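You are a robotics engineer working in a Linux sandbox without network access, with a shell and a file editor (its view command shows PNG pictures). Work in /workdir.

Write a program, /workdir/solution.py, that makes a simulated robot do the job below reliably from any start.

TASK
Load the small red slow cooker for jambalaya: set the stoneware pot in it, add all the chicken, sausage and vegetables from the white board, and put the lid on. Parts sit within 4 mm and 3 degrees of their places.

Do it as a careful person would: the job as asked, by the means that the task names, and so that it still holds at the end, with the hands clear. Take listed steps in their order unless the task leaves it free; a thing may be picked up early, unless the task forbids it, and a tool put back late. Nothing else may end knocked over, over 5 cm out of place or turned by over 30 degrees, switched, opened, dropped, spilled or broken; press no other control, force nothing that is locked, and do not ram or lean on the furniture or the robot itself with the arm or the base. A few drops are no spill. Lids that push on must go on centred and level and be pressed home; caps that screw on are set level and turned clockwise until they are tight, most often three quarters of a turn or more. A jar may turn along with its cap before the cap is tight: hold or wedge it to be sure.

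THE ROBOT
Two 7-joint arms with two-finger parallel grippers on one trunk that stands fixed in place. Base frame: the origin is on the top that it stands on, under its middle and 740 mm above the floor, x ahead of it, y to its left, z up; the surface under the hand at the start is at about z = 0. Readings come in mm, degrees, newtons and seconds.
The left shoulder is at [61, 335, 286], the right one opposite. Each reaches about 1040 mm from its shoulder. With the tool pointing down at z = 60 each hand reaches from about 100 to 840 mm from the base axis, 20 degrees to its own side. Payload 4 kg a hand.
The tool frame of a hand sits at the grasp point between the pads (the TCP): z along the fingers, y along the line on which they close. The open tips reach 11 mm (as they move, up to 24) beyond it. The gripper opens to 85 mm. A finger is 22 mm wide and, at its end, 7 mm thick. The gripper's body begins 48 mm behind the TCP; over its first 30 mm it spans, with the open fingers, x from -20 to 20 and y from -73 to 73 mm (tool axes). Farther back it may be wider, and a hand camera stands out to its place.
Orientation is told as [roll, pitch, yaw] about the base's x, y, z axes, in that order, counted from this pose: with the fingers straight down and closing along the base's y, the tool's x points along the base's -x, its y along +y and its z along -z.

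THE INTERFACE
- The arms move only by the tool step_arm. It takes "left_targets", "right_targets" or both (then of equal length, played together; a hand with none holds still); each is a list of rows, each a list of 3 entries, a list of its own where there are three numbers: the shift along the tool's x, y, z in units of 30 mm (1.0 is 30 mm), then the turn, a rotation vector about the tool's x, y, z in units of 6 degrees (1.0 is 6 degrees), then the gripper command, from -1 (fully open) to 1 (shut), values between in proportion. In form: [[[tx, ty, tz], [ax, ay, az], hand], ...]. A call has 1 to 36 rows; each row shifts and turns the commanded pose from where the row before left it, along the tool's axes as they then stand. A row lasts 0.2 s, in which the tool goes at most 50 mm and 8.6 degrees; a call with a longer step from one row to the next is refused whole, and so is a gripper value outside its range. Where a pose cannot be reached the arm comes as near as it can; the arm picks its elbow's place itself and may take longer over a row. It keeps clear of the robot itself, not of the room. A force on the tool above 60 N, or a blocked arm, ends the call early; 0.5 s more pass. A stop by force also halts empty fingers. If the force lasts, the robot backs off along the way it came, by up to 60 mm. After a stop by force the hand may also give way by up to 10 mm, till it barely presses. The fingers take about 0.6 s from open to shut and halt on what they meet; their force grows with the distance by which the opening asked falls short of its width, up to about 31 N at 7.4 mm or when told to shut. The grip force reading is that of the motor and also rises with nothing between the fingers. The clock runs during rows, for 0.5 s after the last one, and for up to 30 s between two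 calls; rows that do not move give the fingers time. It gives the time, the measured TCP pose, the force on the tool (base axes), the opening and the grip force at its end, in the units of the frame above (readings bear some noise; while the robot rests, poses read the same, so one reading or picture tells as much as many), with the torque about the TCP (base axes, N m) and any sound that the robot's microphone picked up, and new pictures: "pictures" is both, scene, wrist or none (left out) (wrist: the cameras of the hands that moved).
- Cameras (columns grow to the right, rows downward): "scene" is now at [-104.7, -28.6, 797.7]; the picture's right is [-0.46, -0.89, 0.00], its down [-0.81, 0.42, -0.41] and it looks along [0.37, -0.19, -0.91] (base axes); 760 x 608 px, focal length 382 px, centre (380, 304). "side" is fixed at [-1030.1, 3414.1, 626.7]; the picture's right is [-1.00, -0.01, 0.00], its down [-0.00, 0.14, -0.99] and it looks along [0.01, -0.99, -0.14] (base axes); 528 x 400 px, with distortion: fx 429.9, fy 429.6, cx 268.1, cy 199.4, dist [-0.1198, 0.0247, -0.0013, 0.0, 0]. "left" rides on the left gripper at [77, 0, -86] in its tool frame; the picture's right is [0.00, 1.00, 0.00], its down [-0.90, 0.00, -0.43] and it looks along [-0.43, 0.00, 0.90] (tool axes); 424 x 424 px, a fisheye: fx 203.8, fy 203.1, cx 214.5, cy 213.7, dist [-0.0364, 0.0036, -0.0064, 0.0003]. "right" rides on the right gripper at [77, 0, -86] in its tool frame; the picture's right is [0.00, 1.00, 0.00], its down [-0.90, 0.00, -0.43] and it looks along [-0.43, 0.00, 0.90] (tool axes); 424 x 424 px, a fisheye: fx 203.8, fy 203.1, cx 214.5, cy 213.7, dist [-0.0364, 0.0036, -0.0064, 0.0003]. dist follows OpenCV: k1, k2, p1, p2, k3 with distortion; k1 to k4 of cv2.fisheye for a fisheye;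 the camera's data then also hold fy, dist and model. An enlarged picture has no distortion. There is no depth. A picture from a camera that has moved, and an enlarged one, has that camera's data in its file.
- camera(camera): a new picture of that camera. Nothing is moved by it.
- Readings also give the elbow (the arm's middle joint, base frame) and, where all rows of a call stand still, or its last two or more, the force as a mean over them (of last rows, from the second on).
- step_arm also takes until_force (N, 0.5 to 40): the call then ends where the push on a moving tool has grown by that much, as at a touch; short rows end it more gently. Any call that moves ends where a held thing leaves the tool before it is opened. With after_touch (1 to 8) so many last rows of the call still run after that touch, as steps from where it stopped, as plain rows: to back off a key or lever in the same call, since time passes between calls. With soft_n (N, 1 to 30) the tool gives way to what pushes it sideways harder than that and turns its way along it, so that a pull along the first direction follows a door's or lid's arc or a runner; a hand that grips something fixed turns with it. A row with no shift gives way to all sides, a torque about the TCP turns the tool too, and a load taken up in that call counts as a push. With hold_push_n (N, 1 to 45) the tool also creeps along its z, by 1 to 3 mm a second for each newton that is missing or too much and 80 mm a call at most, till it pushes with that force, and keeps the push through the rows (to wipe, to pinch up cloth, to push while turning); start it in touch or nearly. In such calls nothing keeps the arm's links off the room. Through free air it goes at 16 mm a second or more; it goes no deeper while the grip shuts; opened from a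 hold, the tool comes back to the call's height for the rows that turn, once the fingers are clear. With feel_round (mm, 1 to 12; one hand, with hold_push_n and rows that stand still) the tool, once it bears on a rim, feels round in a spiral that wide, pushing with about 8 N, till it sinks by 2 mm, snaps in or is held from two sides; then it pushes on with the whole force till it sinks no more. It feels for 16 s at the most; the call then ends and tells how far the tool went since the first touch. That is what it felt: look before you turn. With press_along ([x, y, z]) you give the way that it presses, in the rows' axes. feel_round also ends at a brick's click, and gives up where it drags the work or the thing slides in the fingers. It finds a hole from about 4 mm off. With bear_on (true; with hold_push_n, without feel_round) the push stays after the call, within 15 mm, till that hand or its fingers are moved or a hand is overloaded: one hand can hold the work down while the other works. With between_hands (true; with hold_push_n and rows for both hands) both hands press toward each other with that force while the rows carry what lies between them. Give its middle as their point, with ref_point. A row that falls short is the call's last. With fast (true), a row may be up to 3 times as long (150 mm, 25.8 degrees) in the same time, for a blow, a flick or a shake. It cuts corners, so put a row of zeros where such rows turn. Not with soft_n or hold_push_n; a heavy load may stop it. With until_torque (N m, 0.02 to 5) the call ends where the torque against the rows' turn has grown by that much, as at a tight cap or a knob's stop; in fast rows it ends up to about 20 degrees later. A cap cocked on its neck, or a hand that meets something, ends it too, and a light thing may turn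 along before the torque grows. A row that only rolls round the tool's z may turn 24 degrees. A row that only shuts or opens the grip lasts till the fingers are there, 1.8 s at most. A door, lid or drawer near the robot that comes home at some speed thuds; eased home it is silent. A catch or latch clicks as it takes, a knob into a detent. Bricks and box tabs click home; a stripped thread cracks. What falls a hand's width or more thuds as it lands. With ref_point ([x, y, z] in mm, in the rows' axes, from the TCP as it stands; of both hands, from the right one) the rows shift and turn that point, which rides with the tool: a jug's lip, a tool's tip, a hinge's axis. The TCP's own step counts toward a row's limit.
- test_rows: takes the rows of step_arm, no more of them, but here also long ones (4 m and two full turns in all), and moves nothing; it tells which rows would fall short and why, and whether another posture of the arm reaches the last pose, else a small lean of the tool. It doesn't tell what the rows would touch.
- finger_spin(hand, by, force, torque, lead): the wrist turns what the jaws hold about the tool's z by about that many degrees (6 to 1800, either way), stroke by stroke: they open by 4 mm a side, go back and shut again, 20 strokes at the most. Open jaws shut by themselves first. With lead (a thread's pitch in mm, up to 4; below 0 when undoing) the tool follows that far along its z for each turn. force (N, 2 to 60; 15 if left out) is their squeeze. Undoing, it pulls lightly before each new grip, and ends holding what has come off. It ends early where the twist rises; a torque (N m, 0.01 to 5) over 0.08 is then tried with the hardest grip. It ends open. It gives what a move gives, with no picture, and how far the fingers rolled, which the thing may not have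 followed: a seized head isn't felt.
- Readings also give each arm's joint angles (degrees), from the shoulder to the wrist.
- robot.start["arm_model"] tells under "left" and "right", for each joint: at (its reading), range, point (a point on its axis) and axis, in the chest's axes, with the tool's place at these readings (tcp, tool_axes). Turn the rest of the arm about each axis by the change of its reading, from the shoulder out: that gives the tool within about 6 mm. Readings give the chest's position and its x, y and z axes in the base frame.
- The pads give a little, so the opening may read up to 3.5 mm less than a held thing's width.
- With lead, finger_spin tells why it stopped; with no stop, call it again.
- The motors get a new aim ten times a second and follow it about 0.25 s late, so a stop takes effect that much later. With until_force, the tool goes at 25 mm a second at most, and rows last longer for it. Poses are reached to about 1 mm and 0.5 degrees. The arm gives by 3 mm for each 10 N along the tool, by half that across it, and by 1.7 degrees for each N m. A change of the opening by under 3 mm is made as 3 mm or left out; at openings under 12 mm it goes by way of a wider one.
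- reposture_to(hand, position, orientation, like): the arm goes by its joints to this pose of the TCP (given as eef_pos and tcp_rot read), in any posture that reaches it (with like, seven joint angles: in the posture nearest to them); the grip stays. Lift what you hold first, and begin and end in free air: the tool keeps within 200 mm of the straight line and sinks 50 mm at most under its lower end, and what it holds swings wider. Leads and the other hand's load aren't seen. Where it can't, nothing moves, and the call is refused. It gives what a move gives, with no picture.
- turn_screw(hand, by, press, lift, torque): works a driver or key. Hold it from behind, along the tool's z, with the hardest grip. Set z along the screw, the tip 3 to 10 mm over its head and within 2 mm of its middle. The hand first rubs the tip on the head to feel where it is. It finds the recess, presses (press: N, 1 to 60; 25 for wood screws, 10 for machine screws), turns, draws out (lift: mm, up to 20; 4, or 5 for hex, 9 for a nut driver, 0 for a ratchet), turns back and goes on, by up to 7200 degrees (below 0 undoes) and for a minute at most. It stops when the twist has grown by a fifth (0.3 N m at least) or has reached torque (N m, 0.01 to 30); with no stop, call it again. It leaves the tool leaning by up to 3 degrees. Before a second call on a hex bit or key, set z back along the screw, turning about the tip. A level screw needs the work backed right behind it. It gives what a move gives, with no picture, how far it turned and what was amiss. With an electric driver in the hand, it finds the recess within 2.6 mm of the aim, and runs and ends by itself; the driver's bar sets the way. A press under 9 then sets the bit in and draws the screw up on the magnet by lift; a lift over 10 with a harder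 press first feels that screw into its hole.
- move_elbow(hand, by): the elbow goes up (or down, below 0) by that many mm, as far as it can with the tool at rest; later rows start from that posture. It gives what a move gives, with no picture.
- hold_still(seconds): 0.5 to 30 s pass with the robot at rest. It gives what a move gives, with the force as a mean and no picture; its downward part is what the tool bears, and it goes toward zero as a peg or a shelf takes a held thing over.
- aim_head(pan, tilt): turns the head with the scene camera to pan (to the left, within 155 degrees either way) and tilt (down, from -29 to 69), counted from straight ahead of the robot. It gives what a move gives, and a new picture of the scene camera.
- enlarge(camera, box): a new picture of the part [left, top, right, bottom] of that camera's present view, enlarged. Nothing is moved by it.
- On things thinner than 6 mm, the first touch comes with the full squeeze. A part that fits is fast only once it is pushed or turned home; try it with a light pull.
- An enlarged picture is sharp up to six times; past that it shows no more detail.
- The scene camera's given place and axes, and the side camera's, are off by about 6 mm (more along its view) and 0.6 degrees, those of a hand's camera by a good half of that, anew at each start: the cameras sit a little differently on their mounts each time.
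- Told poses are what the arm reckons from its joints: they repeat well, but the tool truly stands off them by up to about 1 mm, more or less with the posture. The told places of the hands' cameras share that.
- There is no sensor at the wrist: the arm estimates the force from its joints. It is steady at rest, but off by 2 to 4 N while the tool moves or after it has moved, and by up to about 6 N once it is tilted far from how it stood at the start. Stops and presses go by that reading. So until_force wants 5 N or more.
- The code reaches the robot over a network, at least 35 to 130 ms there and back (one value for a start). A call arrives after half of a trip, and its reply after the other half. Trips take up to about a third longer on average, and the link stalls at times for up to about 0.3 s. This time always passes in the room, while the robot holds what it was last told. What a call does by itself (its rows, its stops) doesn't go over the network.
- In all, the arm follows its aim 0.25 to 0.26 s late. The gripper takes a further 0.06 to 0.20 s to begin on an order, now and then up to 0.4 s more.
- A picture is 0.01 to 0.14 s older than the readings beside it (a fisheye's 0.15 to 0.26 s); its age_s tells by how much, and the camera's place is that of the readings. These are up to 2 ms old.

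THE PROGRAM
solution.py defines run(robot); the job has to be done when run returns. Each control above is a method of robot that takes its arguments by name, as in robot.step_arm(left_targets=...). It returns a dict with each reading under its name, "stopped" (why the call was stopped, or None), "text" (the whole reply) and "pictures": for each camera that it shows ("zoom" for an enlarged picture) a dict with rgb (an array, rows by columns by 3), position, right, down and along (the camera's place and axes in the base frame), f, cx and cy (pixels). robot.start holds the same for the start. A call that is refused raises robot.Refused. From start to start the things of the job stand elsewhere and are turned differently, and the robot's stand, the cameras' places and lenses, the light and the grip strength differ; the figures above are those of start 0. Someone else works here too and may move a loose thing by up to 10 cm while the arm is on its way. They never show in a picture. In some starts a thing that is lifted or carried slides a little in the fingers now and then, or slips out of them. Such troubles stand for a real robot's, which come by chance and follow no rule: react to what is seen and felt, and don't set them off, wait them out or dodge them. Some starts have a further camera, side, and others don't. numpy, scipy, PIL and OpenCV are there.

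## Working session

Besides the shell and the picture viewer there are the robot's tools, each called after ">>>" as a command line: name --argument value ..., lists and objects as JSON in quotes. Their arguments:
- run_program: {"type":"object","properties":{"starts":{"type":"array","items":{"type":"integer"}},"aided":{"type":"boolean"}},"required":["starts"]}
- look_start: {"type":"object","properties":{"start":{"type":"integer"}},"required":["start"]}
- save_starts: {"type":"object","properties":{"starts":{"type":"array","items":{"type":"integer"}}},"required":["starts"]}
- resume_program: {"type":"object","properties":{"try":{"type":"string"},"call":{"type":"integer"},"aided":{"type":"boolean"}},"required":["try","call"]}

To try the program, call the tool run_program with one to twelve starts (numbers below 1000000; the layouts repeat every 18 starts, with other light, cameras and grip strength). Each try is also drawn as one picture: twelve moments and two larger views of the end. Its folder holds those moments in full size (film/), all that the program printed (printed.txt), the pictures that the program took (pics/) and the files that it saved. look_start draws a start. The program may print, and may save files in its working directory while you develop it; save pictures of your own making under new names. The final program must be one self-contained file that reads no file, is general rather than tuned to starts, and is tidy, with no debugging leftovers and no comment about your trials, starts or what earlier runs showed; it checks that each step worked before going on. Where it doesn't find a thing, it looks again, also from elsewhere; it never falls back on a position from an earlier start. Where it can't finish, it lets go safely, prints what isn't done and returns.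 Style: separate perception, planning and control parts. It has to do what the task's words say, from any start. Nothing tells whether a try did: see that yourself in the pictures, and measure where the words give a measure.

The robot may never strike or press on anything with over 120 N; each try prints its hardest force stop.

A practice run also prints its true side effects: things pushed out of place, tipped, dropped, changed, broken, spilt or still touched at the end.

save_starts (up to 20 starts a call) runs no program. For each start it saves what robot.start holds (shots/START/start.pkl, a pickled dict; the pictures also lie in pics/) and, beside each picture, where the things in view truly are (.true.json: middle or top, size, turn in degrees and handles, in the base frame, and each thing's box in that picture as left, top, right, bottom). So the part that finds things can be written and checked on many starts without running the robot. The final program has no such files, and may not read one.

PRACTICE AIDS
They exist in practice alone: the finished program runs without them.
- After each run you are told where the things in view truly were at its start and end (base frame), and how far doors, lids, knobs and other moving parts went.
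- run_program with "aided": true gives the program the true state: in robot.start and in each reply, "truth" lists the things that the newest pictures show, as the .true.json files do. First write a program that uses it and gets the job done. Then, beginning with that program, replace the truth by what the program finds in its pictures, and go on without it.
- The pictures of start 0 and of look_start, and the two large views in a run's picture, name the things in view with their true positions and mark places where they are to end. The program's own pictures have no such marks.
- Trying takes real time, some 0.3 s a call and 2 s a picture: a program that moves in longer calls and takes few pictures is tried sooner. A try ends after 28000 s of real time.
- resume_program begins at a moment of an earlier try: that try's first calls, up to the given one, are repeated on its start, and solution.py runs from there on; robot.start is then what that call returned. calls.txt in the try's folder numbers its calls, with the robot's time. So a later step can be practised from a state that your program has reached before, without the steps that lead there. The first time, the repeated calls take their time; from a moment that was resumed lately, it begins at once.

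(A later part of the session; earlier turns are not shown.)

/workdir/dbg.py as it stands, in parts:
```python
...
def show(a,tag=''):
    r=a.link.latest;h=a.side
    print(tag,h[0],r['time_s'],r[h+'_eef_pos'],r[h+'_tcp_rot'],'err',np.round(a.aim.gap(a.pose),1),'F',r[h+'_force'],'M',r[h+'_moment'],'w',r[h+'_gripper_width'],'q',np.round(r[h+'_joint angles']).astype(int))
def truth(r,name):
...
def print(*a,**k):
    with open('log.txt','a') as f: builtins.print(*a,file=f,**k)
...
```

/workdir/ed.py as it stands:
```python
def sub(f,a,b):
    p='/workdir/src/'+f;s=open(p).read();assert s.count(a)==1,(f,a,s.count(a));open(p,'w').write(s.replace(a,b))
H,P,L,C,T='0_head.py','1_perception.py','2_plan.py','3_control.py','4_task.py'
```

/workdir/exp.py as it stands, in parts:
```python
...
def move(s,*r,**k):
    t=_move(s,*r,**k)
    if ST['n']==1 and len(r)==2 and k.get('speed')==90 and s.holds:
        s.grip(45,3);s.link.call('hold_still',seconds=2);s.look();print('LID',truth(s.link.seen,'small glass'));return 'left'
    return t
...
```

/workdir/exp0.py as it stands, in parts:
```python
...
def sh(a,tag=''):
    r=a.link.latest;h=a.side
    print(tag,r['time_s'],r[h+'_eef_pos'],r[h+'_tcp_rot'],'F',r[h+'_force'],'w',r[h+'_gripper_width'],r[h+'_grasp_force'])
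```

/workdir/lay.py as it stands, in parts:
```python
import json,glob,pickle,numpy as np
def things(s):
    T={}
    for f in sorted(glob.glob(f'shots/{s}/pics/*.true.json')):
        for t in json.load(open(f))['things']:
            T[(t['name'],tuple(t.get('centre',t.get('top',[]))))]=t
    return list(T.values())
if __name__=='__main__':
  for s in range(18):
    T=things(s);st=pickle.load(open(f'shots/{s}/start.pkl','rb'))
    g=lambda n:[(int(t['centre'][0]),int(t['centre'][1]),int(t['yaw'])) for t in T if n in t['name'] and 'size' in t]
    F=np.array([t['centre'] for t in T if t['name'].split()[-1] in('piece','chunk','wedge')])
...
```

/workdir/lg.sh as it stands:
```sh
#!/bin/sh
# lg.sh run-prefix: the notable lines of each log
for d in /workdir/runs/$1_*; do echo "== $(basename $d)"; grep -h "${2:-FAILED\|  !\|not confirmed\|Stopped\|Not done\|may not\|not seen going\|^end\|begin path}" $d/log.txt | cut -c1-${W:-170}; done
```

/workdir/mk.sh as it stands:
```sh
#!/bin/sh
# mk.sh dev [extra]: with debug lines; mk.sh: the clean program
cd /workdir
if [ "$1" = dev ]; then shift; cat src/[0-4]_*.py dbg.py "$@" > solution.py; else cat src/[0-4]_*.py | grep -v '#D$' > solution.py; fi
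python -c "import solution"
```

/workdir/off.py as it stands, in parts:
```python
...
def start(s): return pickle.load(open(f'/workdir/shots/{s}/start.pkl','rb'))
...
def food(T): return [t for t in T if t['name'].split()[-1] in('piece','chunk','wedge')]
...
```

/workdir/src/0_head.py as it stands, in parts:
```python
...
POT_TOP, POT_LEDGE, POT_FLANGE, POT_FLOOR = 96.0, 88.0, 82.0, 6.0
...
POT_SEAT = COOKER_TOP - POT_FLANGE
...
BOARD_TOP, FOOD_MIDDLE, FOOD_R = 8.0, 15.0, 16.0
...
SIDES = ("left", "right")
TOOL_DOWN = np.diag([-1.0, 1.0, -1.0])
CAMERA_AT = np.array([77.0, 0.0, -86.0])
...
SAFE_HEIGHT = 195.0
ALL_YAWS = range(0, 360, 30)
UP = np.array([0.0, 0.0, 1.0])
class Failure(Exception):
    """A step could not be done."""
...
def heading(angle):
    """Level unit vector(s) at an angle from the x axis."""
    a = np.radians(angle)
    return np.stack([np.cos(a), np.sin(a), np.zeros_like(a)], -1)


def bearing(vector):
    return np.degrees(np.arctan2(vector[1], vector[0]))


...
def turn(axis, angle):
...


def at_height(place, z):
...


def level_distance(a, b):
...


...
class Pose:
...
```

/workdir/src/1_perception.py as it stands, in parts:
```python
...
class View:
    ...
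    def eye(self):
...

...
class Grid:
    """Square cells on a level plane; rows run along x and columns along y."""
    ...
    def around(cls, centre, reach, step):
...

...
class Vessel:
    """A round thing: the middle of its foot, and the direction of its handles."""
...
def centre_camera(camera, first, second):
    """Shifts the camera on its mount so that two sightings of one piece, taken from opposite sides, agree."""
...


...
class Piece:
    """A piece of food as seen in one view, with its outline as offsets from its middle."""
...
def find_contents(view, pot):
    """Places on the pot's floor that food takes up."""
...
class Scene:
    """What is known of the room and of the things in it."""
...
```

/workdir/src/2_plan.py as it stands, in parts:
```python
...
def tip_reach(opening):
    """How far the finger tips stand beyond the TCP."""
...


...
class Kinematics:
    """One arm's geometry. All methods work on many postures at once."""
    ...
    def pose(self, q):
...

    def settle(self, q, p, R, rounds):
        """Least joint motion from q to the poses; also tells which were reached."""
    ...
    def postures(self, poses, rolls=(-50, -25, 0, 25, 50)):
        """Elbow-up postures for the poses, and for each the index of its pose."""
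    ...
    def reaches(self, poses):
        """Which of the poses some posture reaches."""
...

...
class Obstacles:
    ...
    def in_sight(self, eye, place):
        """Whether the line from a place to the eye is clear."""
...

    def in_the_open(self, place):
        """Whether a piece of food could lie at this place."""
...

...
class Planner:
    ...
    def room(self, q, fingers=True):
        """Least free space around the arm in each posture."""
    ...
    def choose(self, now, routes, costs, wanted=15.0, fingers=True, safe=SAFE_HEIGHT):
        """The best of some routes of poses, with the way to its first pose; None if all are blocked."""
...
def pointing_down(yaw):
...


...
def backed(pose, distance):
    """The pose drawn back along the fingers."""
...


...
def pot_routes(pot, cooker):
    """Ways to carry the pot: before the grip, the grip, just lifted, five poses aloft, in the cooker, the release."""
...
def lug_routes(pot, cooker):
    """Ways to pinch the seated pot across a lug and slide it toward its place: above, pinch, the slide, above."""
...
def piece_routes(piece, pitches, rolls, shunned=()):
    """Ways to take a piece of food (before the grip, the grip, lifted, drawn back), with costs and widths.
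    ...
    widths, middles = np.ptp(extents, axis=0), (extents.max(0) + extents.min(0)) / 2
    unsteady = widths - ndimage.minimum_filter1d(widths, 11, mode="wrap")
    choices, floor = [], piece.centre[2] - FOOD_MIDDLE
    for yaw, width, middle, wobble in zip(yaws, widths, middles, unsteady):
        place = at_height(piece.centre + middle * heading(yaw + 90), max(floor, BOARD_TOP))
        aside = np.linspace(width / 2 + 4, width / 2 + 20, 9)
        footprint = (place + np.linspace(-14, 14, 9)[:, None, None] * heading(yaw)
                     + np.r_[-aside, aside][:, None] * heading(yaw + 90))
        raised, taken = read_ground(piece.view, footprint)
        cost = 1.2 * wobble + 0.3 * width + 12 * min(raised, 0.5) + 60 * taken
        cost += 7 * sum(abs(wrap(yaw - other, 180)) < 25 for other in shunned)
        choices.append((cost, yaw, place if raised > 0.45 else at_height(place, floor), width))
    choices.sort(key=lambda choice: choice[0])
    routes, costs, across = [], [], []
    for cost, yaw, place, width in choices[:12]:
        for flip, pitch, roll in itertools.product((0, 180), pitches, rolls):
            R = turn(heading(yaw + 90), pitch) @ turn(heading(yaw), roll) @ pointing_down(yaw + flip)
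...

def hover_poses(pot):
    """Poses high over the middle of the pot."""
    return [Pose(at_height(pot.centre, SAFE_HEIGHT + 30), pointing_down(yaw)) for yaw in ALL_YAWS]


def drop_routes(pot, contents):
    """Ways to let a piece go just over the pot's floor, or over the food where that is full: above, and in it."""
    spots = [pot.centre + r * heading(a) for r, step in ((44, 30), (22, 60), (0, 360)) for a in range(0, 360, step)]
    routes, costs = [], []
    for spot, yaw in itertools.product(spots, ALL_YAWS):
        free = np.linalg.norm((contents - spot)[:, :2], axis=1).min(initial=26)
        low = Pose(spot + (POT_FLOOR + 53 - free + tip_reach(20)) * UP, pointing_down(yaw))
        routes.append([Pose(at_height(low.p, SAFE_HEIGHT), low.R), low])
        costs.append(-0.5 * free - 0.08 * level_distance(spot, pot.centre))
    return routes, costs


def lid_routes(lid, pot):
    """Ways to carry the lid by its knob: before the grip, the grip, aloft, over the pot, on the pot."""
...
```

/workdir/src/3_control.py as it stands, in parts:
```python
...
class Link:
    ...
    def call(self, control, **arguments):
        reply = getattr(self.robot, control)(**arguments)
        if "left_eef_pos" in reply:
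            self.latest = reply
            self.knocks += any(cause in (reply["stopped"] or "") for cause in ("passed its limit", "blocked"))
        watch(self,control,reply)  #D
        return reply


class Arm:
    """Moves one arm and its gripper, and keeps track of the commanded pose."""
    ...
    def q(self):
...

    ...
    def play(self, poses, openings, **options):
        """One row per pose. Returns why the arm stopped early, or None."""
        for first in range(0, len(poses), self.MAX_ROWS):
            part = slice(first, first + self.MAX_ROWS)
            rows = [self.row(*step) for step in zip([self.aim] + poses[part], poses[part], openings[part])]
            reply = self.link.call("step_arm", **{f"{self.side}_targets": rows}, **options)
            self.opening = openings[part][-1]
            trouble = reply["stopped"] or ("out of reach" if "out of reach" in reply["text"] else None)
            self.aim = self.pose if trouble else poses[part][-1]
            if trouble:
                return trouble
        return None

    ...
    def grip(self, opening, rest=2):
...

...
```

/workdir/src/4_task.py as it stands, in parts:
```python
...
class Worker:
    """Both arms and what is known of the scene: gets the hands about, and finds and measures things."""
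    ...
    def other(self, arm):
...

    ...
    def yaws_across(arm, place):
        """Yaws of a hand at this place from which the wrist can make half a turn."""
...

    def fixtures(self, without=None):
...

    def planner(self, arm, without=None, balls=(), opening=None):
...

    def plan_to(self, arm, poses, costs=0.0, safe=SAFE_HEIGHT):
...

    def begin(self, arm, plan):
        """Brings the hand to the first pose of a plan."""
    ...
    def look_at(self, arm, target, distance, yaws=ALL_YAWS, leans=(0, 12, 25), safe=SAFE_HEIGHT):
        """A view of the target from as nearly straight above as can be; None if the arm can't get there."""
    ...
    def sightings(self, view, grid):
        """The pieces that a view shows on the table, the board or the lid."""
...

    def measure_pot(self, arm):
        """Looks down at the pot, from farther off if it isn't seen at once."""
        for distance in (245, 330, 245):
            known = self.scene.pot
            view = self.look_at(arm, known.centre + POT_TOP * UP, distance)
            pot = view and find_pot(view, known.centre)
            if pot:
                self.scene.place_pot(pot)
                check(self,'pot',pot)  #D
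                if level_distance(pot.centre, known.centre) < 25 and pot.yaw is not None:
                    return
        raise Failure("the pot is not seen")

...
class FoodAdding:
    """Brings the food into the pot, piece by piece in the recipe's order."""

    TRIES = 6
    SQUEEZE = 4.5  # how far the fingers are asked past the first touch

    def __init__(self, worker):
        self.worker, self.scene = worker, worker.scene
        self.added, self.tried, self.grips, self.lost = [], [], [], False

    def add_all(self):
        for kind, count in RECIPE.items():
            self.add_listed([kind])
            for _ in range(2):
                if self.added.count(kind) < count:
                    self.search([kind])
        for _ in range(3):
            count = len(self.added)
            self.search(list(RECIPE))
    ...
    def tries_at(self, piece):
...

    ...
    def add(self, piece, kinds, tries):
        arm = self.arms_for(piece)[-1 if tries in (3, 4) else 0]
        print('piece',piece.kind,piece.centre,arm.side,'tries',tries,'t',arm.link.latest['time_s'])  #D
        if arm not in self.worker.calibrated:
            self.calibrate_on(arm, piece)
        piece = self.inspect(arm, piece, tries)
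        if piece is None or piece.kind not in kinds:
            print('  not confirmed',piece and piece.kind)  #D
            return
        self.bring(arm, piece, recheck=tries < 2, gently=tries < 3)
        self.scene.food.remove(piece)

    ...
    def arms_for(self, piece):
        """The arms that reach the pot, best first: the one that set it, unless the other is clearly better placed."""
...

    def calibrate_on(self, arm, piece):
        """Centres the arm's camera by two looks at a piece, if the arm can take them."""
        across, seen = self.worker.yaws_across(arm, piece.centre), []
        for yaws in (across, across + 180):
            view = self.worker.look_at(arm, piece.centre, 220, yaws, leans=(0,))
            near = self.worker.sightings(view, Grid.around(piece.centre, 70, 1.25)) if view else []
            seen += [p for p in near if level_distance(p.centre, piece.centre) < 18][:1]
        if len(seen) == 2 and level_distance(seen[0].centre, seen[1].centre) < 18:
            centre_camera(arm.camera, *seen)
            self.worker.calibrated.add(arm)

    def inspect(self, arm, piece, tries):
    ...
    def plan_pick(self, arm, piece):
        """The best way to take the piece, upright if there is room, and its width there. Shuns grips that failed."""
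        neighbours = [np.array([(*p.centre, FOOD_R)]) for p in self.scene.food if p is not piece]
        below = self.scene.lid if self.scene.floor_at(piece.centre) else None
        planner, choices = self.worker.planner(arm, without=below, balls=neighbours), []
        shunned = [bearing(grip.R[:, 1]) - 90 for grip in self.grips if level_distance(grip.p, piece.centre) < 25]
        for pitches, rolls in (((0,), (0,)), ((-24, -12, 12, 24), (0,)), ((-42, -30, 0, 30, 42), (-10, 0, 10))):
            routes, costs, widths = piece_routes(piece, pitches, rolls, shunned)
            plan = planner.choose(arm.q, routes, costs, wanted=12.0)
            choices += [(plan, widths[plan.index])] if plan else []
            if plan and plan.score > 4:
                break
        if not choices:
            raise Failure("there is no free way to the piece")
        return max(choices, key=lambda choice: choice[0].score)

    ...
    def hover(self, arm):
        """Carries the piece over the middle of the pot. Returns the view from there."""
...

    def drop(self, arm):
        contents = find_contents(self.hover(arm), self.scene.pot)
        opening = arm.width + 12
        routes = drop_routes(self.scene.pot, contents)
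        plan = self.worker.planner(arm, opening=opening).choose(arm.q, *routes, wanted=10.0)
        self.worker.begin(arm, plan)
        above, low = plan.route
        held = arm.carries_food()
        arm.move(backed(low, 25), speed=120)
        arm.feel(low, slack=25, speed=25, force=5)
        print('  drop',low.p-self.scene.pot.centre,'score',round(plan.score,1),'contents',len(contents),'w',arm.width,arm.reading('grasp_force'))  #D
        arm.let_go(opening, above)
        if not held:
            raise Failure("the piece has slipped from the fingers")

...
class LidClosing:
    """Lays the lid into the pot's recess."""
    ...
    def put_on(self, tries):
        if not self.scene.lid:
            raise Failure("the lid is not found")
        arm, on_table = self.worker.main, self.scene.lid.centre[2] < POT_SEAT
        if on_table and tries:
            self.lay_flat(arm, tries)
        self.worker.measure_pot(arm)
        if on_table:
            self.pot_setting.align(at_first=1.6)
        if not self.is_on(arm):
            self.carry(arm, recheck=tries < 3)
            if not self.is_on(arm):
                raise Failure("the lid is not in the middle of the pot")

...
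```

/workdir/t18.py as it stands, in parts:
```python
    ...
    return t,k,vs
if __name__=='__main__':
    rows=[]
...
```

```bash
cd /workdir && cat > syn.py <<'E'
import sys
from off import *
import off
G=off.__dict__
class Fake:
    Refused=RuntimeError
    def __init__(s,st):
        s.start=st;s.kin={h:Kinematics(st,h) for h in SIDES};s.q={h:np.array(st[h+'_joint angles'],float) for h in SIDES};s.w={h:85. for h in SIDES}
    def reply(s):
        r={'stopped':None,'text':''}
        for h in SIDES:
            p=s.kin[h].pose(s.q[h]);r[h+'_eef_pos']=p.p;r[h+'_tcp_rot']=Rotation.from_matrix(p.R@TOOL_DOWN).as_euler('xyz',degrees=True)
            r[h+'_joint angles']=s.q[h];r[h+'_gripper_width']=s.w[h];r[h+'_grasp_force']=0
        return r
    def step_arm(s,**k):
        for h in SIDES:
            if h+'_targets' in k:
                p=s.kin[h].pose(s.q[h])
                for t,a,g in k[h+'_targets']:
                    p=Pose(p.p+p.R@np.array(t)*30,p.R@Rotation.from_rotvec(np.array(a)*6,degrees=True).as_matrix())
                    s.q[h]=s.kin[h].settle(s.q[h][None],p.p[None],p.R[None],3)[0][0];s.w[h]=(1-g)*42.5
        return s.reply()
    def reposture_to(s,hand,position,orientation,like): s.q[hand]=np.array(like);return s.reply()
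    def hold_still(s,**k): return s.reply()
class V:
    def __init__(s,arm): p=arm.pose;s.eye=p.p+p.R@CAMERA_AT;s.R=p.R
Arm.look=lambda a:V(a)
G['read_ground']=lambda v,p:(0,0)
def layout(n):
    r=np.random.default_rng(n)
    o=np.array([r.choice([256,306,306]),r.choice([-302,-252,-202,-152,-102,-52,-2,48,98,148,198,248]),0.])
    while True:
        wild=r.random()<.6
        k=o+[r.uniform(-85,50) if wild else 42,r.uniform(-305,-280),0];ky=r.uniform(-180,180) if wild else -90
        p=o+[r.uniform(-125,85),r.uniform(-632,-565),0];l=o+[r.uniform(220,300),r.uniform(-160,-120),0]
        ok=lambda a,m:np.hypot(*a[:2])>m+70 and level_distance(a,[61,-335])>m+60
        if level_distance(k,p)>280 and level_distance(k,l)>232 and ok(k,130) and ok(p,127): break
    sc=Scene((o[0]+435,o[1]-745));sc.cooker=Vessel(k,ky);sc.pot=Vessel(p,r.uniform(-180,180));sc.lid=Vessel(l)
    for c,yaw in((o+[336,187,0],-90),(o+[r.uniform(305,336),r.uniform(-517,-475),0],r.uniform(-96,-85))):
        m=c-90*heading(yaw+90);h=210*heading(yaw+180);sc.leaflets.append((m-h,m+h))
    F=[]
    while len(F)<7:
        c=o+[r.uniform(-265,200),r.uniform(-410,200),FOOD_MIDDLE]
        if c[0]<3 or np.hypot(*c[:2])<93 or level_distance(c,[61,-335])<130 or level_distance(c,[61,335])<130: continue
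        if level_distance(c,k)<165 or level_distance(c,l)<135 or level_distance(c,p)<165 or any(level_distance(c,f.centre)<48 for f in F): continue
        out=(heading(r.uniform(0,90)+np.arange(4)*90)*19)[:,:2]
        F.append(Piece('x',c,out,None))
    sc.food=F
    return o,sc
def trial(n):
    o,sc=layout(n);st=dict(start(n%18));W=Worker(Fake(st));W.scene=sc;notes=[]
    base=(306,98)
    # start from the parked posture
    for a in W.arms:
        az=np.sign(a.kin.shoulder[1])*70.;q,_=a.kin.postures([Pose(at_height(a.kin.shoulder+290*heading(az),330),pointing_down(az+180))],rolls=(0,))
        W.link.robot.q[a.side]=q[0]
    W.link.call('hold_still')
    for a in W.arms: a.aim=a.pose;W.parked.add(a)
    def go(a,plan,tag,upto=None,low=0):
        if plan is None: notes.append(tag+' NONE');return False
        if plan.score<low: notes.append(f'{tag} {plan.score:.0f}')
        W.begin(a,plan);a.move(*plan.route[1:upto]);return True
    eyes=[];xs,y=[170,420],330.
    while True:
        for x in xs:
            v=W.look_at(W.arms[int(y<-60)],np.array([x,y,0]),470,leans=(0,),safe=330)
            eyes+=[v.eye] if v else []
        last=sc.walls[1]+180
        if y<last+60: break
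        xs,y=xs[::-1],max(y-230,last)
    fx=W.fixtures(without=sc.lid)
    for f in sc.food:
        if not fx.in_the_open(f.centre): notes.append(f'notopen {f.centre[:2].round()}')
        elif not any(np.degrees(np.arctan2(level_distance(e,f.centre),455))<36 and fx.in_sight(e,f.centre) for e in eyes): notes.append(f'unseen {f.centre[:2].round()}')
    a=W.main=min(W.arms,key=lambda arm:level_distance(arm.kin.shoulder,sc.pot.centre))
    top=sc.cooker.centre+116*UP;across,aside=W.yaws_across(a,top),110*heading(sc.cooker.yaw)
    got=[bool(W.look_at(a,top+s,d,y,leans=(0,))) for s,d,y in((0,225,across),(aside,285,ALL_YAWS),(-aside,285,ALL_YAWS),(0,225,across+180))]
    if not all(got): notes.append(f'round {np.array(got,int)}')
    if not W.look_at(a,sc.pot.centre+POT_TOP*UP,245): notes.append('potlook NONE')
    a.grip(50);go(a,W.planner(a,without=sc.pot).choose(a.q,*pot_routes(sc.pot,sc.cooker),fingers=False),'pot',low=-5)
    p0=sc.pot;sc.pot=Vessel(sc.cooker.centre+POT_SEAT*UP,sc.cooker.yaw+3)
    if not W.look_at(a,sc.pot.centre+POT_TOP*UP,245): notes.append('seatlook NONE')
    a.grip(66);go(a,W.planner(a,without=sc.pot).choose(a.q,*lug_routes(sc.pot,sc.cooker),fingers=False),'lug',low=-5)
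    FA=FoodAdding(W)
    for f in list(sc.food):
        why=[]
        for b in FA.arms_for(f):
            try:
                if not W.look_at(b,f.centre,220): raise Failure('look')
                b.grip(50);plan,_=FA.plan_pick(b,f);go(b,plan,f'pick {f.centre[:2].round()}',low=-12);b.grip(25)
                W.begin(b,W.plan_to(b,hover_poses(sc.pot)))
                go(b,W.planner(b,opening=37).choose(b.q,*drop_routes(sc.pot,np.zeros((0,3))),wanted=10.),'drop',low=-99);b.move(backed(b.aim,100));break
            except Failure as e: why.append(b.side+' '+str(e)[:28])
        else: notes.append(f'PIECE NONE {f.centre[:2].round()} {why}');why=[]
        if why: notes.append(f'second {f.centre[:2].round()} {why}')
        sc.food.remove(f)
    W.look_at(a,sc.pot.centre+POT_TOP*UP,245)
    if not W.look_at(a,sc.lid.centre,240): notes.append('lidlook NONE')
    a.grip(55);go(a,W.planner(a,without=sc.lid).choose(a.q,*lid_routes(sc.lid,sc.pot)),'lid',low=-5)
    print(n,'o',o[:2],'K',sc.cooker.centre[:2].round(),round(sc.cooker.yaw),'P',p0.centre[:2].round(),round(p0.yaw),'|','; '.join(notes),flush=True)
if __name__=='__main__':
    for n in eval(sys.argv[1]):
        try: trial(n)
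        except Exception as e: print(n,'EXC',repr(e),flush=True)
E
export OMP_NUM_THREADS=1 OPENBLAS_NUM_THREADS=1; time (python syn.py "range(0,12,2)" > syn0.txt & python syn.py "range(1,12,2)" > syn1.txt; wait); cat syn0.txt syn1.txt
```

```text
0 o [306.  48.] K [ 348. -237.] -90 P [ 182. -527.] -117 | 
2 o [ 306. -152.] K [ 331. -455.] 36 P [ 334. -771.] 57 | 
4 o [306. 248.] K [353. -55.] 39 P [ 260. -330.] 16 | 
6 o [306.  -2.] K [ 271. -298.] 175 P [ 314. -589.] -136 | 
8 o [ 306. -152.] K [ 235. -445.] -93 P [ 235. -772.] -28 | 
10 o [306. 248.] K [348. -36.] -90 P [ 252. -345.] 156 | lid NONE
1 o [306.  -2.] K [ 348. -303.] -90 P [ 380. -613.] -33 | 
3 o [ 306. -252.] K [ 329. -542.] -146 P [ 272. -852.] -139 | 
5 o [306. 148.] K [ 348. -144.] -90 P [ 241. -480.] -164 | 
7 o [306.  48.] K [ 348. -238.] -90 P [ 228. -564.] 116 | 
9 o [306. 198.] K [302. -88.] 78 P [ 373. -376.] -23 | 
11 o [ 256. -252.] K [ 252. -556.] -127 P [ 326. -879.] 44 | 
real	2m7.402s
user	3m45.672s
sys	0m12.878s
```

```bash
cd /workdir && export OMP_NUM_THREADS=1 OPENBLAS_NUM_THREADS=1; (python syn.py "range(12,132,2)" > syn0.txt & python syn.py "range(13,132,2)" > syn1.txt; wait); cat syn0.txt syn1.txt | grep -v '| $' | sort -n
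```

```text
Still running in the background as job /tmp/bash_jobs.1000/47cd4619d197 (pid 12134).
```

```bash
cd /workdir && cat syn0.txt syn1.txt | wc -l; cat syn0.txt syn1.txt | grep -v '| $' | sort -n | cut -c1-260
```

```text
120
29 o [ 306. -302.] K [ 291. -600.] -133 P [ 185. -908.] -94 | pick [ 166. -479.] -15
51 o [306. 248.] K [344. -37.] -125 P [ 338. -357.] -32 | lid NONE
62 o [306.  48.] K [ 348. -237.] -90 P [ 241. -538.] 135 | PIECE NONE [ 184. -290.] ['left there is no free way to the ', 'right there is no free way to the ']
64 o [306. 248.] K [348. -40.] -90 P [ 300. -346.] -169 | lid NONE
73 o [306. -52.] K [ 257. -332.] -101 P [ 188. -627.] 80 | drop NONE; drop NONE; drop NONE; drop NONE; drop NONE; drop NONE; drop NONE
77 o [256. 148.] K [ 298. -138.] -90 P [ 258. -475.] 172 | PIECE NONE [ 174. -260.] ['left there is no free way to the ', 'right there is no free way to the ']
86 o [306.  48.] K [ 348. -252.] -90 P [ 352. -533.] -133 | pick [ 179. -262.] -18
118 o [306. 248.] K [348. -46.] -90 P [ 365. -379.] -26 | lid NONE
```

```bash
cd /workdir && cat > syn2.py <<'E'
from syn import *
def setup(sc,s=0):
    W=Worker(Fake(dict(start(s))));W.scene=sc
    for a in W.arms:
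        az=np.sign(a.kin.shoulder[1])*70.;q,_=a.kin.postures([Pose(at_height(a.kin.shoulder+290*heading(az),330),pointing_down(az+180))],rolls=(0,))
        W.link.robot.q[a.side]=q[0]
    W.link.call('hold_still')
    for a in W.arms: a.aim=a.pose;W.parked.add(a);a.grip(50)
    W.main=W.arms[1]
    return W
if __name__=='__main__':
  for n,xy in((62,(184,-290)),(77,(174,-260)),(86,(179,-262)),(29,(166,-479))):
    o,sc=layout(n);sc.pot=Vessel(sc.cooker.centre+POT_SEAT*UP,sc.cooker.yaw);f=min(sc.food,key=lambda f:level_distance(f.centre,xy));W=setup(sc,n%18)
    print(n,sc.cooker.centre,f.centre,'outline yaw',round(bearing(f.outline[0])+45))
    for a in W.arms:
        pl=W.planner(a);best=[]
        for yaw in range(0,360,15):
            for pitch in(-55,-42,-30,-15,0,15,30,42,55):
                for roll in(-20,-10,0,10,20):
                    R=turn(heading(yaw+90),pitch)@turn(heading(yaw),roll)@pointing_down(yaw)
                    best.append((yaw,pitch,roll,backed(Pose(at_height(f.centre,8),R),tip_reach(20))))
        q,i=a.kin.postures([b[3] for b in best])
        if not len(q): print('  ',a.side,'no posture');continue
        r=pl.room(q);k=np.argsort(-r);seen=[]
        for j in k:
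            if best[i[j]][:3] not in [s[0] for s in seen]: seen.append((best[i[j]][:3],round(r[j])))
            if len(seen)>11: break
        print('  ',a.side,seen)
E
python syn2.py
```

```text
62 [ 348.  -237.5    0. ] [ 184.2 -289.6   15. ] outline yaw 85
   left [((345, -15, -20), 7), ((240, -15, 20), 5), ((90, 42, -20), 1), ((270, -42, 20), -1), ((330, -15, -20), -1), ((330, -30, -20), -3), ((150, 30, 20), -3), ((255, -15, 10), -3), ((240, -15, 10), -3), ((150, 0, 0), -4), ((255, 0, 0), -4), ((255, -30, 20), -4)]
   right [((285, 55, 0), 5), ((270, 55, -10), 0), ((285, 55, 10), 0), ((300, 55, 10), 0), ((90, -42, 20), -3), ((270, 42, -20), -3), ((285, 55, -10), -3), ((255, 55, -20), -6), ((300, 55, 20), -6), ((315, 55, 20), -6), ((270, 55, -20), -6), ((315, -42, -20), -6)]
77 [ 298. -138.    0.] [ 173.6 -260.3   15. ] outline yaw 87
   left [((75, -15, 20), 9), ((0, -15, -20), 6), ((150, -15, -10), 5), ((105, -15, 10), 4), ((255, -15, 20), 3), ((90, -15, 20), 1), ((165, -15, -10), 0), ((180, -15, -10), -1), ((270, -15, 10), -1), ((90, -15, 10), -1), ((75, -15, 10), -2), ((255, 15, -10), -2)]
   right [((300, 55, 0), 5), ((285, 55, 0), 3), ((345, 42, 20), 1), ((300, 55, 10), 0), ((285, 55, -10), 0), ((315, 55, 10), 0), ((300, 55, -10), 0), ((330, 42, 10), 0), ((150, -42, -10), 0), ((105, -42, 20), -1), ((165, -42, -20), -1), ((150, -42, -20), -1)]
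86 [ 348.  -251.8    0. ] [ 179.3 -261.6   15. ] outline yaw 65
   left [((120, 42, 0), 11), ((135, 30, 10), 10), ((315, -30, -10), 10), ((345, -15, -20), 9), ((135, 42, 10), 8), ((330, -15, -20), 8), ((0, -15, -20), 8), ((255, -15, 20), 7), ((105, 42, -10), 7), ((225, -15, 20), 7), ((240, -15, 20), 6), ((330, -30, -20), 5)]
   right [((315, -30, -20), 5), ((105, 55, 0), 4), ((300, -42, -10), 3), ((120, 42, 10), 3), ((90, 42, -20), 1), ((120, 55, 10), 0), ((315, -42, -20), -1), ((270, -42, 20), -1), ((90, 55, -10), -1), ((135, 42, 20), -2), ((330, -42, -20), -2), ((300, -42, -20), -3)]
29 [ 291.1 -600.4    0. ] [ 165.7 -479.3   15. ] outline yaw 96
   left [((90, 30, 10), 14), ((270, -30, -10), 14), ((75, 42, 0), 10), ((195, -15, 20), 9), ((0, 15, -20), 9), ((180, -15, 20), 9), ((75, 42, 10), 8), ((60, 42, -10), 8), ((90, 42, 10), 8), ((75, 30, 0), 6), ((255, -30, 0), 6), ((60, 42, 0), 6)]
   right [((195, 42, -10), 8), ((210, 42, 0), 7), ((30, -42, 0), 5), ((195, 55, 0), 5), ((210, 55, 0), 5), ((60, 55, 0), 5), ((225, 42, 10), 4), ((15, -42, 10), 3), ((45, -42, -10), 3), ((75, -30, -20), 1), ((255, 30, 20), 1), ((180, 42, -20), 1)]
```

```bash
cd /workdir && cat > syn3.py <<'E'
from syn2 import *
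o,sc=layout(73);sc.food=[];W=setup(sc)
for k in((296,-391),(280,-360),(270,-335),(257,-332),(240,-335),(230,-300),(220,-380),(200,-420),(200,-480),(190,-250),(180,-100)):
    sc.cooker=Vessel(at_height(k,0),-90);sc.pot=Vessel(at_height(k,POT_SEAT),-90);sc.lid=None;out=[]
    sc.walls=(740,-1100);sc.leaflets=[]
    for a in W.arms:
        drops=[r[1] for r in drop_routes(sc.pot,np.zeros((0,3)))[0]]
        h=W.plan_to(a,hover_poses(sc.pot));d=W.planner(a,opening=37).choose(a.q,*drop_routes(sc.pot,np.zeros((0,3))),wanted=10.)
        sc.lid=Vessel(at_height((560,k[1]+145),0));l=W.planner(a,without=sc.lid).choose(a.q,*lid_routes(sc.lid,sc.pot));sc.lid=None
        out.append(f'{a.side} hov {a.kin.reaches(hover_poses(sc.pot)).mean():.2f} {h and round(h.score)} drops {a.kin.reaches(drops).mean():.2f} {d and round(d.score)} lid {l and round(l.score)}')
    print(k,round(level_distance(k,(61,-335))),*out,sep=' | ')
E
python syn3.py
```

```text
(296, -391) | 242 | left hov 0.00 None drops 0.09 None lid None | right hov 0.83 29 drops 0.52 24 lid 13
(280, -360) | 220 | left hov 0.00 None drops 0.41 15 lid None | right hov 0.92 29 drops 0.25 24 lid 13
(270, -335) | 209 | left hov 0.00 None drops 0.73 15 lid None | right hov 0.92 29 drops 0.15 24 lid 13
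(257, -332) | 196 | left hov 0.00 None drops 0.74 15 lid None | right hov 0.92 29 drops 0.00 None lid 13
(240, -335) | 179 | left hov 0.00 None drops 0.83 15 lid None | right hov 1.00 29 drops 0.00 None lid 13
(230, -300) | 173 | left hov 0.92 20 drops 0.98 15 lid None | right hov 1.00 29 drops 0.00 None lid 13
(220, -380) | 165 | left hov 0.00 None drops 0.36 15 lid None | right hov 1.00 29 drops 0.00 None lid None
(200, -420) | 163 | left hov 0.00 None drops 0.07 None lid None | right hov 1.00 29 drops 0.00 None lid None
(200, -480) | 201 | left hov 0.00 None drops 0.00 None lid None | right hov 1.00 29 drops 0.09 20 lid 13
(190, -250) | 154 | left hov 1.00 6 drops 1.00 15 lid 12 | right hov 1.00 23 drops 0.00 None lid None
(180, -100) | 263 | left hov 1.00 20 drops 1.00 16 lid 13 | right hov 0.83 22 drops 0.68 22 lid 12
```

```bash
cd /workdir && python - <<'E'
from ed import *
# leaning drops
sub(L,'''def drop_routes(pot, contents):
    """Ways to let a piece go just over the pot's floor, or over the food where that is full: above, and in it."""
''','''def drop_routes(pot, contents, tilt=np.eye(3)):
    """Ways to let a piece go just over the pot's floor, or over the food where that is full: above, and in it."""
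''')
sub(L,'''tip_reach(20)) * UP, pointing_down(yaw))
        routes.append([Pose(at_height(low.p, SAFE_HEIGHT), low.R), low])''','''tip_reach(20)) * UP, tilt @ pointing_down(yaw))
        routes.append([Pose(at_height(low.p, SAFE_HEIGHT), low.R), low])''')
sub(T,'''    def drop(self, arm):
        contents = find_contents(self.hover(arm), self.scene.pot)
        opening = arm.width + 12
        routes = drop_routes(self.scene.pot, contents)
        plan = self.worker.planner(arm, opening=opening).choose(arm.q, *routes, wanted=10.0)
        self.worker.begin(arm, plan)
''','''    def plan_drop(self, arm, contents, opening):
        """The best way into the pot: upright, or leaning outward where the arm can't fold that far."""
        pot, planner = self.scene.pot, self.worker.planner(arm, opening=opening)
        axis = np.cross(UP, pot.centre - arm.kin.shoulder)
        plans = (planner.choose(arm.q, *drop_routes(pot, contents, turn(axis, lean)), wanted=10.0) for lean in (0, 12))
        return next(filter(None, plans), None)

    def drop(self, arm):
        contents = find_contents(self.hover(arm), self.scene.pot)
        opening = arm.width + 12
        plan = self.plan_drop(arm, contents, opening)
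        self.worker.begin(arm, plan)
''')
# last-resort grips
sub(T,'''        for pitches, rolls in (((0,), (0,)), ((-24, -12, 12, 24), (0,)), ((-42, -30, 0, 30, 42), (-10, 0, 10))):
            routes, costs, widths = piece_routes(piece, pitches, rolls, shunned)
            plan = planner.choose(arm.q, routes, costs, wanted=12.0)
            choices += [(plan, widths[plan.index])] if plan else []
            if plan and plan.score > 4:
                break
''','''        for pitches, rolls, enough in self.LEANS:
            routes, costs, widths = piece_routes(piece, pitches, rolls, shunned)
            plan = planner.choose(arm.q, routes, costs, wanted=12.0)
            choices += [(plan, widths[plan.index])] if plan else []
            if any(plan.score > enough for plan, _ in choices):
                break
''')
sub(T,'''    SQUEEZE = 4.5  # how far the fingers are asked past the first touch
''','''    SQUEEZE = 4.5  # how far the fingers are asked past the first touch
    # Pitches and rolls of the hand, from upright to steep, each with the score at which the search ends there.
    LEANS = (((0,), (0,), 4),
             ((-24, -12, 12, 24), (0,), 4),
             ((-42, -30, 0, 30, 42), (-10, 0, 10), -np.inf),
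             ((-54, -42, -15, 15, 42, 54), (-20, -10, 0, 10, 20), -np.inf))
''')
# camera centring shared by food and lid
sub(T,'''    def calibrate_on(self, arm, piece):
        """Centres the arm's camera by two looks at a piece, if the arm can take them."""
        across, seen = self.worker.yaws_across(arm, piece.centre), []
        for yaws in (across, across + 180):
            view = self.worker.look_at(arm, piece.centre, 220, yaws, leans=(0,))
            near = self.worker.sightings(view, Grid.around(piece.centre, 70, 1.25)) if view else []
            seen += [p for p in near if level_distance(p.centre, piece.centre) < 18][:1]
        if len(seen) == 2 and level_distance(seen[0].centre, seen[1].centre) < 18:
            centre_camera(arm.camera, *seen)
            self.worker.calibrated.add(arm)
''','''    def piece_at(self, view, place):
        near = self.worker.sightings(view, Grid.around(place, 70, 1.25))
        return next((piece for piece in near if level_distance(piece.centre, place) < 18), None)
''')
sub(T,'''        if arm not in self.worker.calibrated:
            self.calibrate_on(arm, piece)
''','''        self.worker.calibrate_on(arm, piece.centre, self.piece_at)
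''')
sub(T,'''    def measure_pot(self, arm):
''','''    def calibrate_on(self, arm, place, find):
        """Centres a camera that is not yet calibrated by two looks at what find(view, place) gives, if it can."""
        if arm not in self.calibrated:
            across = self.yaws_across(arm, place)
            views = [self.look_at(arm, place, 220, yaws, leans=(0,)) for yaws in (across, across + 180)]
            first, second = (view and find(view, place) for view in views)
            if first and second and level_distance(first.centre, second.centre) < 18:
                centre_camera(arm.camera, first, second)
                self.calibrated.add(arm)

    def measure_pot(self, arm):
''')
sub(T,'''        arm, on_table = self.worker.main, self.scene.lid.centre[2] < POT_SEAT
        if on_table and tries:
''','''        arm, on_table = self.worker.main, self.scene.lid.centre[2] < POT_SEAT
        if not arm.kin.reaches(hover_poses(self.scene.lid)).any():
            arm = self.worker.other(arm)
            self.worker.calibrate_on(arm, self.scene.lid.centre, find_lid)
        if on_table and tries:
''')
sub(L,'''def hover_poses(pot):
    """Poses high over the middle of the pot."""
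    return [Pose(at_height(pot.centre, SAFE_HEIGHT + 30), pointing_down(yaw)) for yaw in ALL_YAWS]''','''def hover_poses(vessel):
    """Poses high over the middle of a vessel."""
    return [Pose(at_height(vessel.centre, SAFE_HEIGHT + 30), pointing_down(yaw)) for yaw in ALL_YAWS]''')
E
cat > syn4.py <<'E'
from syn2 import *
o,sc=layout(73);sc.food=[];W=setup(sc);a=W.main;sc.walls=(790,-1100);sc.leaflets=[];FA=FoodAdding(W)
for k in((270,-335),(257,-332),(240,-335),(230,-300),(220,-380),(190,-250)):
    sc.cooker=Vessel(at_height(k,0),-90);sc.pot=Vessel(at_height(k,POT_SEAT),-90);sc.lid=None
    d=FA.plan_drop(a,np.zeros((0,3)),37);print(k,d and (round(d.score),d.route[1].p-sc.pot.centre,d.route[1].R[:,2]*10))
sc.cooker=Vessel(at_height((348,-90),0),-90);sc.pot=Vessel(at_height((348,-90),POT_SEAT),-90)
for d in range(600,720,10):
    sc.lid=Vessel(at_height(a.kin.shoulder+d*heading(40),0))
    l=W.planner(a,without=sc.lid).choose(a.q,*lid_routes(sc.lid,sc.pot));print(d,a.kin.reaches(hover_poses(sc.lid)).mean().round(2),l and round(l.score),end=' | ')
E
python syn4.py
```

```text
(270, -335) (24, array([ 38.1, -22. ,  56.9]), array([  0.,   0., -10.]))
(257, -332) (23, array([ 11. , -19.1,  56.9]), array([-2.1,  0. , -9.8]))
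(240, -335) (23, array([ 11. , -19.1,  56.9]), array([-2.1,  0.1, -9.8]))
(230, -300) (23, array([22. ,  0. , 56.9]), array([-2. , -0.4, -9.8]))
(220, -380) (23, array([22. ,  0. , 56.9]), array([-2. ,  0.6, -9.8]))
(190, -250) (16, array([38.1, 22. , 56.9]), array([-1.8, -1.1, -9.8]))
600 1.0 12 | 610 0.92 12 | 620 0.92 12 | 630 0.92 12 | 640 0.92 12 | 650 0.92 12 | 660 0.92 12 | 670 0.92 12 | 680 0.83 12 | 690 0.0 12 | 700 0.0 None | 710 0.0 None | 
```

```bash
cd /workdir && cat > exp.py <<'E'

# experiment: forced fallbacks
def _plan_drop(self, arm, contents, opening):
    pot, planner = self.scene.pot, self.worker.planner(arm, opening=opening)
    axis = np.cross(UP, pot.centre - arm.kin.shoulder)
    plans = (planner.choose(arm.q, *drop_routes(pot, contents, turn(axis, lean)), wanted=10.0) for lean in (12, 0))
    return next(filter(None, plans), None)
FoodAdding.plan_drop=_plan_drop
_pp=FoodAdding.plan_pick
def _plan_pick(self,arm,piece):
    n=len(self.grips);normal=FoodAdding.LEANS
    if self.tries_at(piece)<=1 and self.scene.pot.centre[1]<-130:
        self.LEANS=((( -54,54),(0,),-np.inf) if n%3==0 else ((-15,15),(-20,20),-np.inf) if n%3==1 else ((-42,42),(-20,20),-np.inf),)+normal
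    else: self.LEANS=normal
    return _pp(self,arm,piece)
FoodAdding.plan_pick=_plan_pick
_po=LidClosing.put_on
def _put_on(self,tries):
    k=self.worker.main.kin;r=k.reaches
    k.reaches=lambda poses:np.zeros(len(poses),bool)
    try: _po(self,tries)
    finally: k.reaches=r
LidClosing.put_on=_put_on
E
./mk.sh dev exp.py
```

```text
(no output)
```

>>> run_program --starts '[142,127]' --aided true

```text
start 142: the program ran to its end; ended at 970 s after 589 calls; force stops 0; side effects: none; picture: runs/053_start142/film.png
truly, at the start (base frame, mm): small red slow cooker middle [228.0, -102.0, 59.0], turned 97.0 degrees; black stoneware pot middle [343.0, -413.0, 48.0], turned 168.0 degrees; chicken piece middle [254.0, 338.0, 16.0], turned -53.0 degrees; chicken piece middle [121.0, 135.0, 12.0], turned 172.0 degrees; tomato chunk middle [421.0, 216.0, 15.0], turned -27.0 degrees; tomato chunk middle [483.0, 310.0, 10.0], turned -156.0 degrees; celery piece middle [223.0, 284.0, 17.0], turned 175.0 degrees; celery piece middle [234.0, 78.0, 17.0], turned -2.0 degrees; bell pepper piece middle [446.0, -210.0, 9.0], turned -12.0 degrees; onion wedge middle [474.0, 236.0, 10.0], turned -77.0 degrees; sausage piece middle [89.0, 217.0, 12.0], turned 66.0 degrees; sausage piece middle [283.0, 96.0, 20.0], turned -81.0 degrees; sausage piece middle [307.0, 330.0, 16.0], turned 56.0 degrees; small glass lid middle [542.0, 59.0, 26.0], turned -82.0 degrees; small cooker dial middle [356.0, -87.0, 49.0], turned to 0.0 degrees (shut 0.0, open 180.0); cocktail sauce cup middle [448.0, 573.0, 26.0], turned -90.0 degrees
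truly, at the end (base frame, mm): small red slow cooker middle [228.0, -102.0, 59.0], turned 97.0 degrees; black stoneware pot middle [236.0, -102.0, 84.0], turned 96.0 degrees; chicken piece middle [250.0, -129.0, 54.0], turned -21.0 degrees; chicken piece middle [207.0, -146.0, 54.0], turned -115.0 degrees; tomato chunk middle [225.0, -132.0, 73.0], turned 98.0 degrees; tomato chunk middle [177.0, -81.0, 56.0], turned 91.0 degrees; celery piece middle [257.0, -106.0, 75.0], turned -176.0 degrees; celery piece middle [238.0, -164.0, 54.0], turned 29.0 degrees; bell pepper piece middle [187.0, -136.0, 70.0], turned 27.0 degrees; onion wedge middle [172.0, -118.0, 51.0], turned -75.0 degrees; sausage piece middle [248.0, -79.0, 54.0], turned 171.0 degrees; sausage piece middle [207.0, -110.0, 54.0], turned -103.0 degrees; sausage piece middle [215.0, -71.0, 56.0], turned 12.0 degrees; small glass lid middle [235.0, -102.0, 150.0], turned -82.0 degrees; cooked shrimp middle [269.0, 575.0, 16.0], turned -20.0 degrees; cooked shrimp middle [268.0, 492.0, 16.0], turned 20.0 degrees
truly, parts that move: small cooker dial turns from 0 (shut) to 180 (open) degrees: 0 at the start, 0 to 0 on the way, 0 at the end

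start 127: the program ran to its end; ended at 1306 s after 800 calls; force stops 0; side effects: none; picture: runs/053_start127/film.png
truly, at the start (base frame, mm): small red slow cooker middle [356.0, -140.0, 59.0], turned -90.0 degrees; black stoneware pot middle [320.0, -481.0, 48.0], turned -138.0 degrees; chicken piece middle [358.0, 97.0, 20.0], turned 115.0 degrees; chicken piece middle [262.0, 32.0, 20.0], turned 78.0 degrees; tomato chunk middle [469.0, 212.0, 10.0], turned -81.0 degrees; tomato chunk middle [372.0, 170.0, 18.0], turned -26.0 degrees; celery piece middle [269.0, 108.0, 17.0], turned 108.0 degrees; celery piece middle [315.0, 300.0, 14.0], turned 143.0 degrees; bell pepper piece middle [144.0, 157.0, 9.0], turned -33.0 degrees; onion wedge middle [138.0, 90.0, 10.0], turned -171.0 degrees; sausage piece middle [159.0, 9.0, 12.0], turned 48.0 degrees; sausage piece middle [177.0, -172.0, 12.0], turned 61.0 degrees; sausage piece middle [102.0, 229.0, 12.0], turned -134.0 degrees; small glass lid middle [567.0, 5.0, 26.0], turned -99.0 degrees; white cutting board middle [319.0, 137.0, 4.0], turned -90.0 degrees; cooked shrimp middle [449.0, 359.0, 16.0], turned -5.0 degrees
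truly, at the end (base frame, mm): small red slow cooker middle [356.0, -140.0, 59.0], turned -90.0 degrees; black stoneware pot middle [350.0, -141.0, 84.0], turned -90.0 degrees; chicken piece middle [364.0, -163.0, 54.0], turned 147.0 degrees; chicken piece middle [304.0, -167.0, 54.0], turned 31.0 degrees; tomato chunk middle [347.0, -185.0, 81.0], turned -140.0 degrees; tomato chunk middle [319.0, -197.0, 77.0], turned -75.0 degrees; celery piece middle [383.0, -121.0, 72.0], turned 116.0 degrees; celery piece middle [358.0, -205.0, 59.0], turned 24.0 degrees; bell pepper piece middle [332.0, -162.0, 76.0], turned -123.0 degrees; onion wedge middle [388.0, -115.0, 52.0], turned -125.0 degrees; sausage piece middle [353.0, -127.0, 54.0], turned -20.0 degrees; sausage piece middle [314.0, -128.0, 54.0], turned 109.0 degrees; small glass lid middle [349.0, -141.0, 150.0], turned -99.0 degrees; cooked shrimp middle [269.0, 525.0, 16.0], turned -20.0 degrees; cooked shrimp middle [268.0, 442.0, 16.0], turned 20.0 degrees; jambalaya leaflet middle [634.0, -331.0, 133.0], turned -90.0 degrees
truly, parts that move: small cooker dial turns from 0 (shut) to 180 (open) degrees: 0 at the start, 0 to 0 on the way, 0 at the end
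```

```bash
cd /workdir && W=150 ./lg.sh 053 "FAILED\|  !\|Stopped\|Not done\|not seen going\|^end\|lid on\|loaded\|centred\|  lid \|in hand\|  pot \["; grep "  grasp" runs/053_start127/log.txt | awk '{print $(NF-1),$NF}' | tr '\n' ' '; tail -22 runs/053_start127/calls.txt | tr '\n' ';'; ls runs/053_start127/pics | grep png | sort -n | tail -7
```

```text
== 053_start127
  pot [ 320.3 -481.2    0. ] 42.3 TRUE black stoneware pot err [ 0.3 -0.2] z [0.0, 96.0] yaw -138.0 tilt 0 yawerr 0.3
  pot [ 349.9 -139.4   36. ] 93.2 TRUE black stoneware pot err [-0.1 -0.4] z [36.0, 132.0] yaw -87.0 tilt 0 yawerr 0.2
  pot [ 350.  -140.7   36. ] 89.9 TRUE black stoneware pot err [-0.   0.3] z [36.0, 132.0] yaw -90.0 tilt 0 yawerr -0.1
  centred [-0.2  0.8  0.4  0.   0.   0. ]
FAILED piece the piece is not gripped
    ! 346 step_arm stopped in row 6 (right hand): the held thing left the tool; the commanded pose is now the measured one
FAILED piece the piece has slipped from the fingers
FAILED piece the piece is not where it was seen
FAILED piece the piece is not gripped
FAILED piece the piece is not where it was seen
  pot [ 348.5 -141.6   36. ] 89.7 TRUE black stoneware pot err [-1.5 -0.6] z [36.0, 132.0] yaw -90.0 tilt 0 yawerr -0.3
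  lid [566.2   4.5   0. ] None TRUE small glass lid err [-0.8 -0.5] z [0.0, 51.0] yaw -99.0 tilt 0
  in hand (array([ 2.1, -2. , 31. ]), 0.5388888888888889, 87.73931157642429)
  lid [ 348.7 -141.7  124. ] None TRUE small glass lid err [-0.3 -0.7] z [124.0, 175.0] yaw -99.0 tilt 0
lid on [-0.1 -0.1  0.5] 1.0 88.6
The cooker is loaded.
end 1305.5 ['chicken', 'chicken', 'sausage', 'sausage', 'sausage', 'onion', 'pepper', 'celery', 'celery', 'tomato', 'tomato']
== 053_start142
  pot [ 342.6 -412.7    0. ] 168.2 TRUE black stoneware pot err [-0.4  0.3] z [0.0, 96.0] yaw 168.0 tilt 0 yawerr 0.2
  pot [ 234.6 -101.9   36. ] 96.0 TRUE black stoneware pot err [-1.4  0.1] z [36.0, 132.0] yaw 96.0 tilt 0 yawerr -0.0
FAILED piece the piece has slipped from the fingers
  centred [0.5 2.8 1.4 0.  0.  0. ]
  pot [ 234.9 -101.4   36. ] 95.8 TRUE black stoneware pot err [-1.1  0.6] z [36.0, 132.0] yaw 96.0 tilt 0 yawerr -0.2
  lid [541.6  59.1   0. ] None TRUE small glass lid err [-0.4  0.1] z [0.0, 51.0] yaw -82.0 tilt 0
  in hand (array([-1.5, -0.2, 31. ]), 0.5388888888888889, 89.32836296584479)
  lid [ 233.3 -101.9  124. ] None TRUE small glass lid err [-1.7  0.1] z [124.0, 175.0] yaw -82.0 tilt 0
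lid on [-1.4 -0.2  0.5] 0.98 89.7
The cooker is loaded.
end 969.8 ['chicken', 'chicken', 'sausage', 'sausage', 'sausage', 'onion', 'pepper', 'celery', 'celery', 'tomato', 'tomato']
lean 0 lean 25 lean 46 lean 0 lean 25 lean 46 lean 12 lean 25 lean 46 lean 0 lean 25 lean 0 lean 54 lean 0 lean 46 lean 54 779 1267.5 s hold_still;780 1267.6 s camera;781 1270.6 s step_arm;782 1271.7 s hold_still;783 1271.8 s camera;784 1273.1 s step_arm;785 1276.7 s step_arm;786 1277.8 s hold_still;787 1277.9 s camera;788 1279.4 s step_arm;789 1281.6 s step_arm;790 1283.2 s step_arm;791 1289.0 s step_arm;792 1290.1 s hold_still;793 1290.2 s camera;794 1293.8 s step_arm;795 1295.4 s step_arm;796 1297.0 s step_arm;797 1298.6 s step_arm;798 1299.7 s hold_still;799 1299.8 s camera;800 1305.5 s step_arm;833_right.png
836_right.png
840_left.png
844_left.png
848_left.png
854_left.png
860_left.png
```

```bash
cd /workdir && python - <<'E'
s=open('exp.py').read()
s='\n\n# experiment: left arm takes the lid, no food\nFoodAdding.add_all=lambda self:None\n'+s[s.index('_po=LidClosing'):]
open('exp.py','w').write(s)
E
./mk.sh dev exp.py
```

```text
(no output)
```

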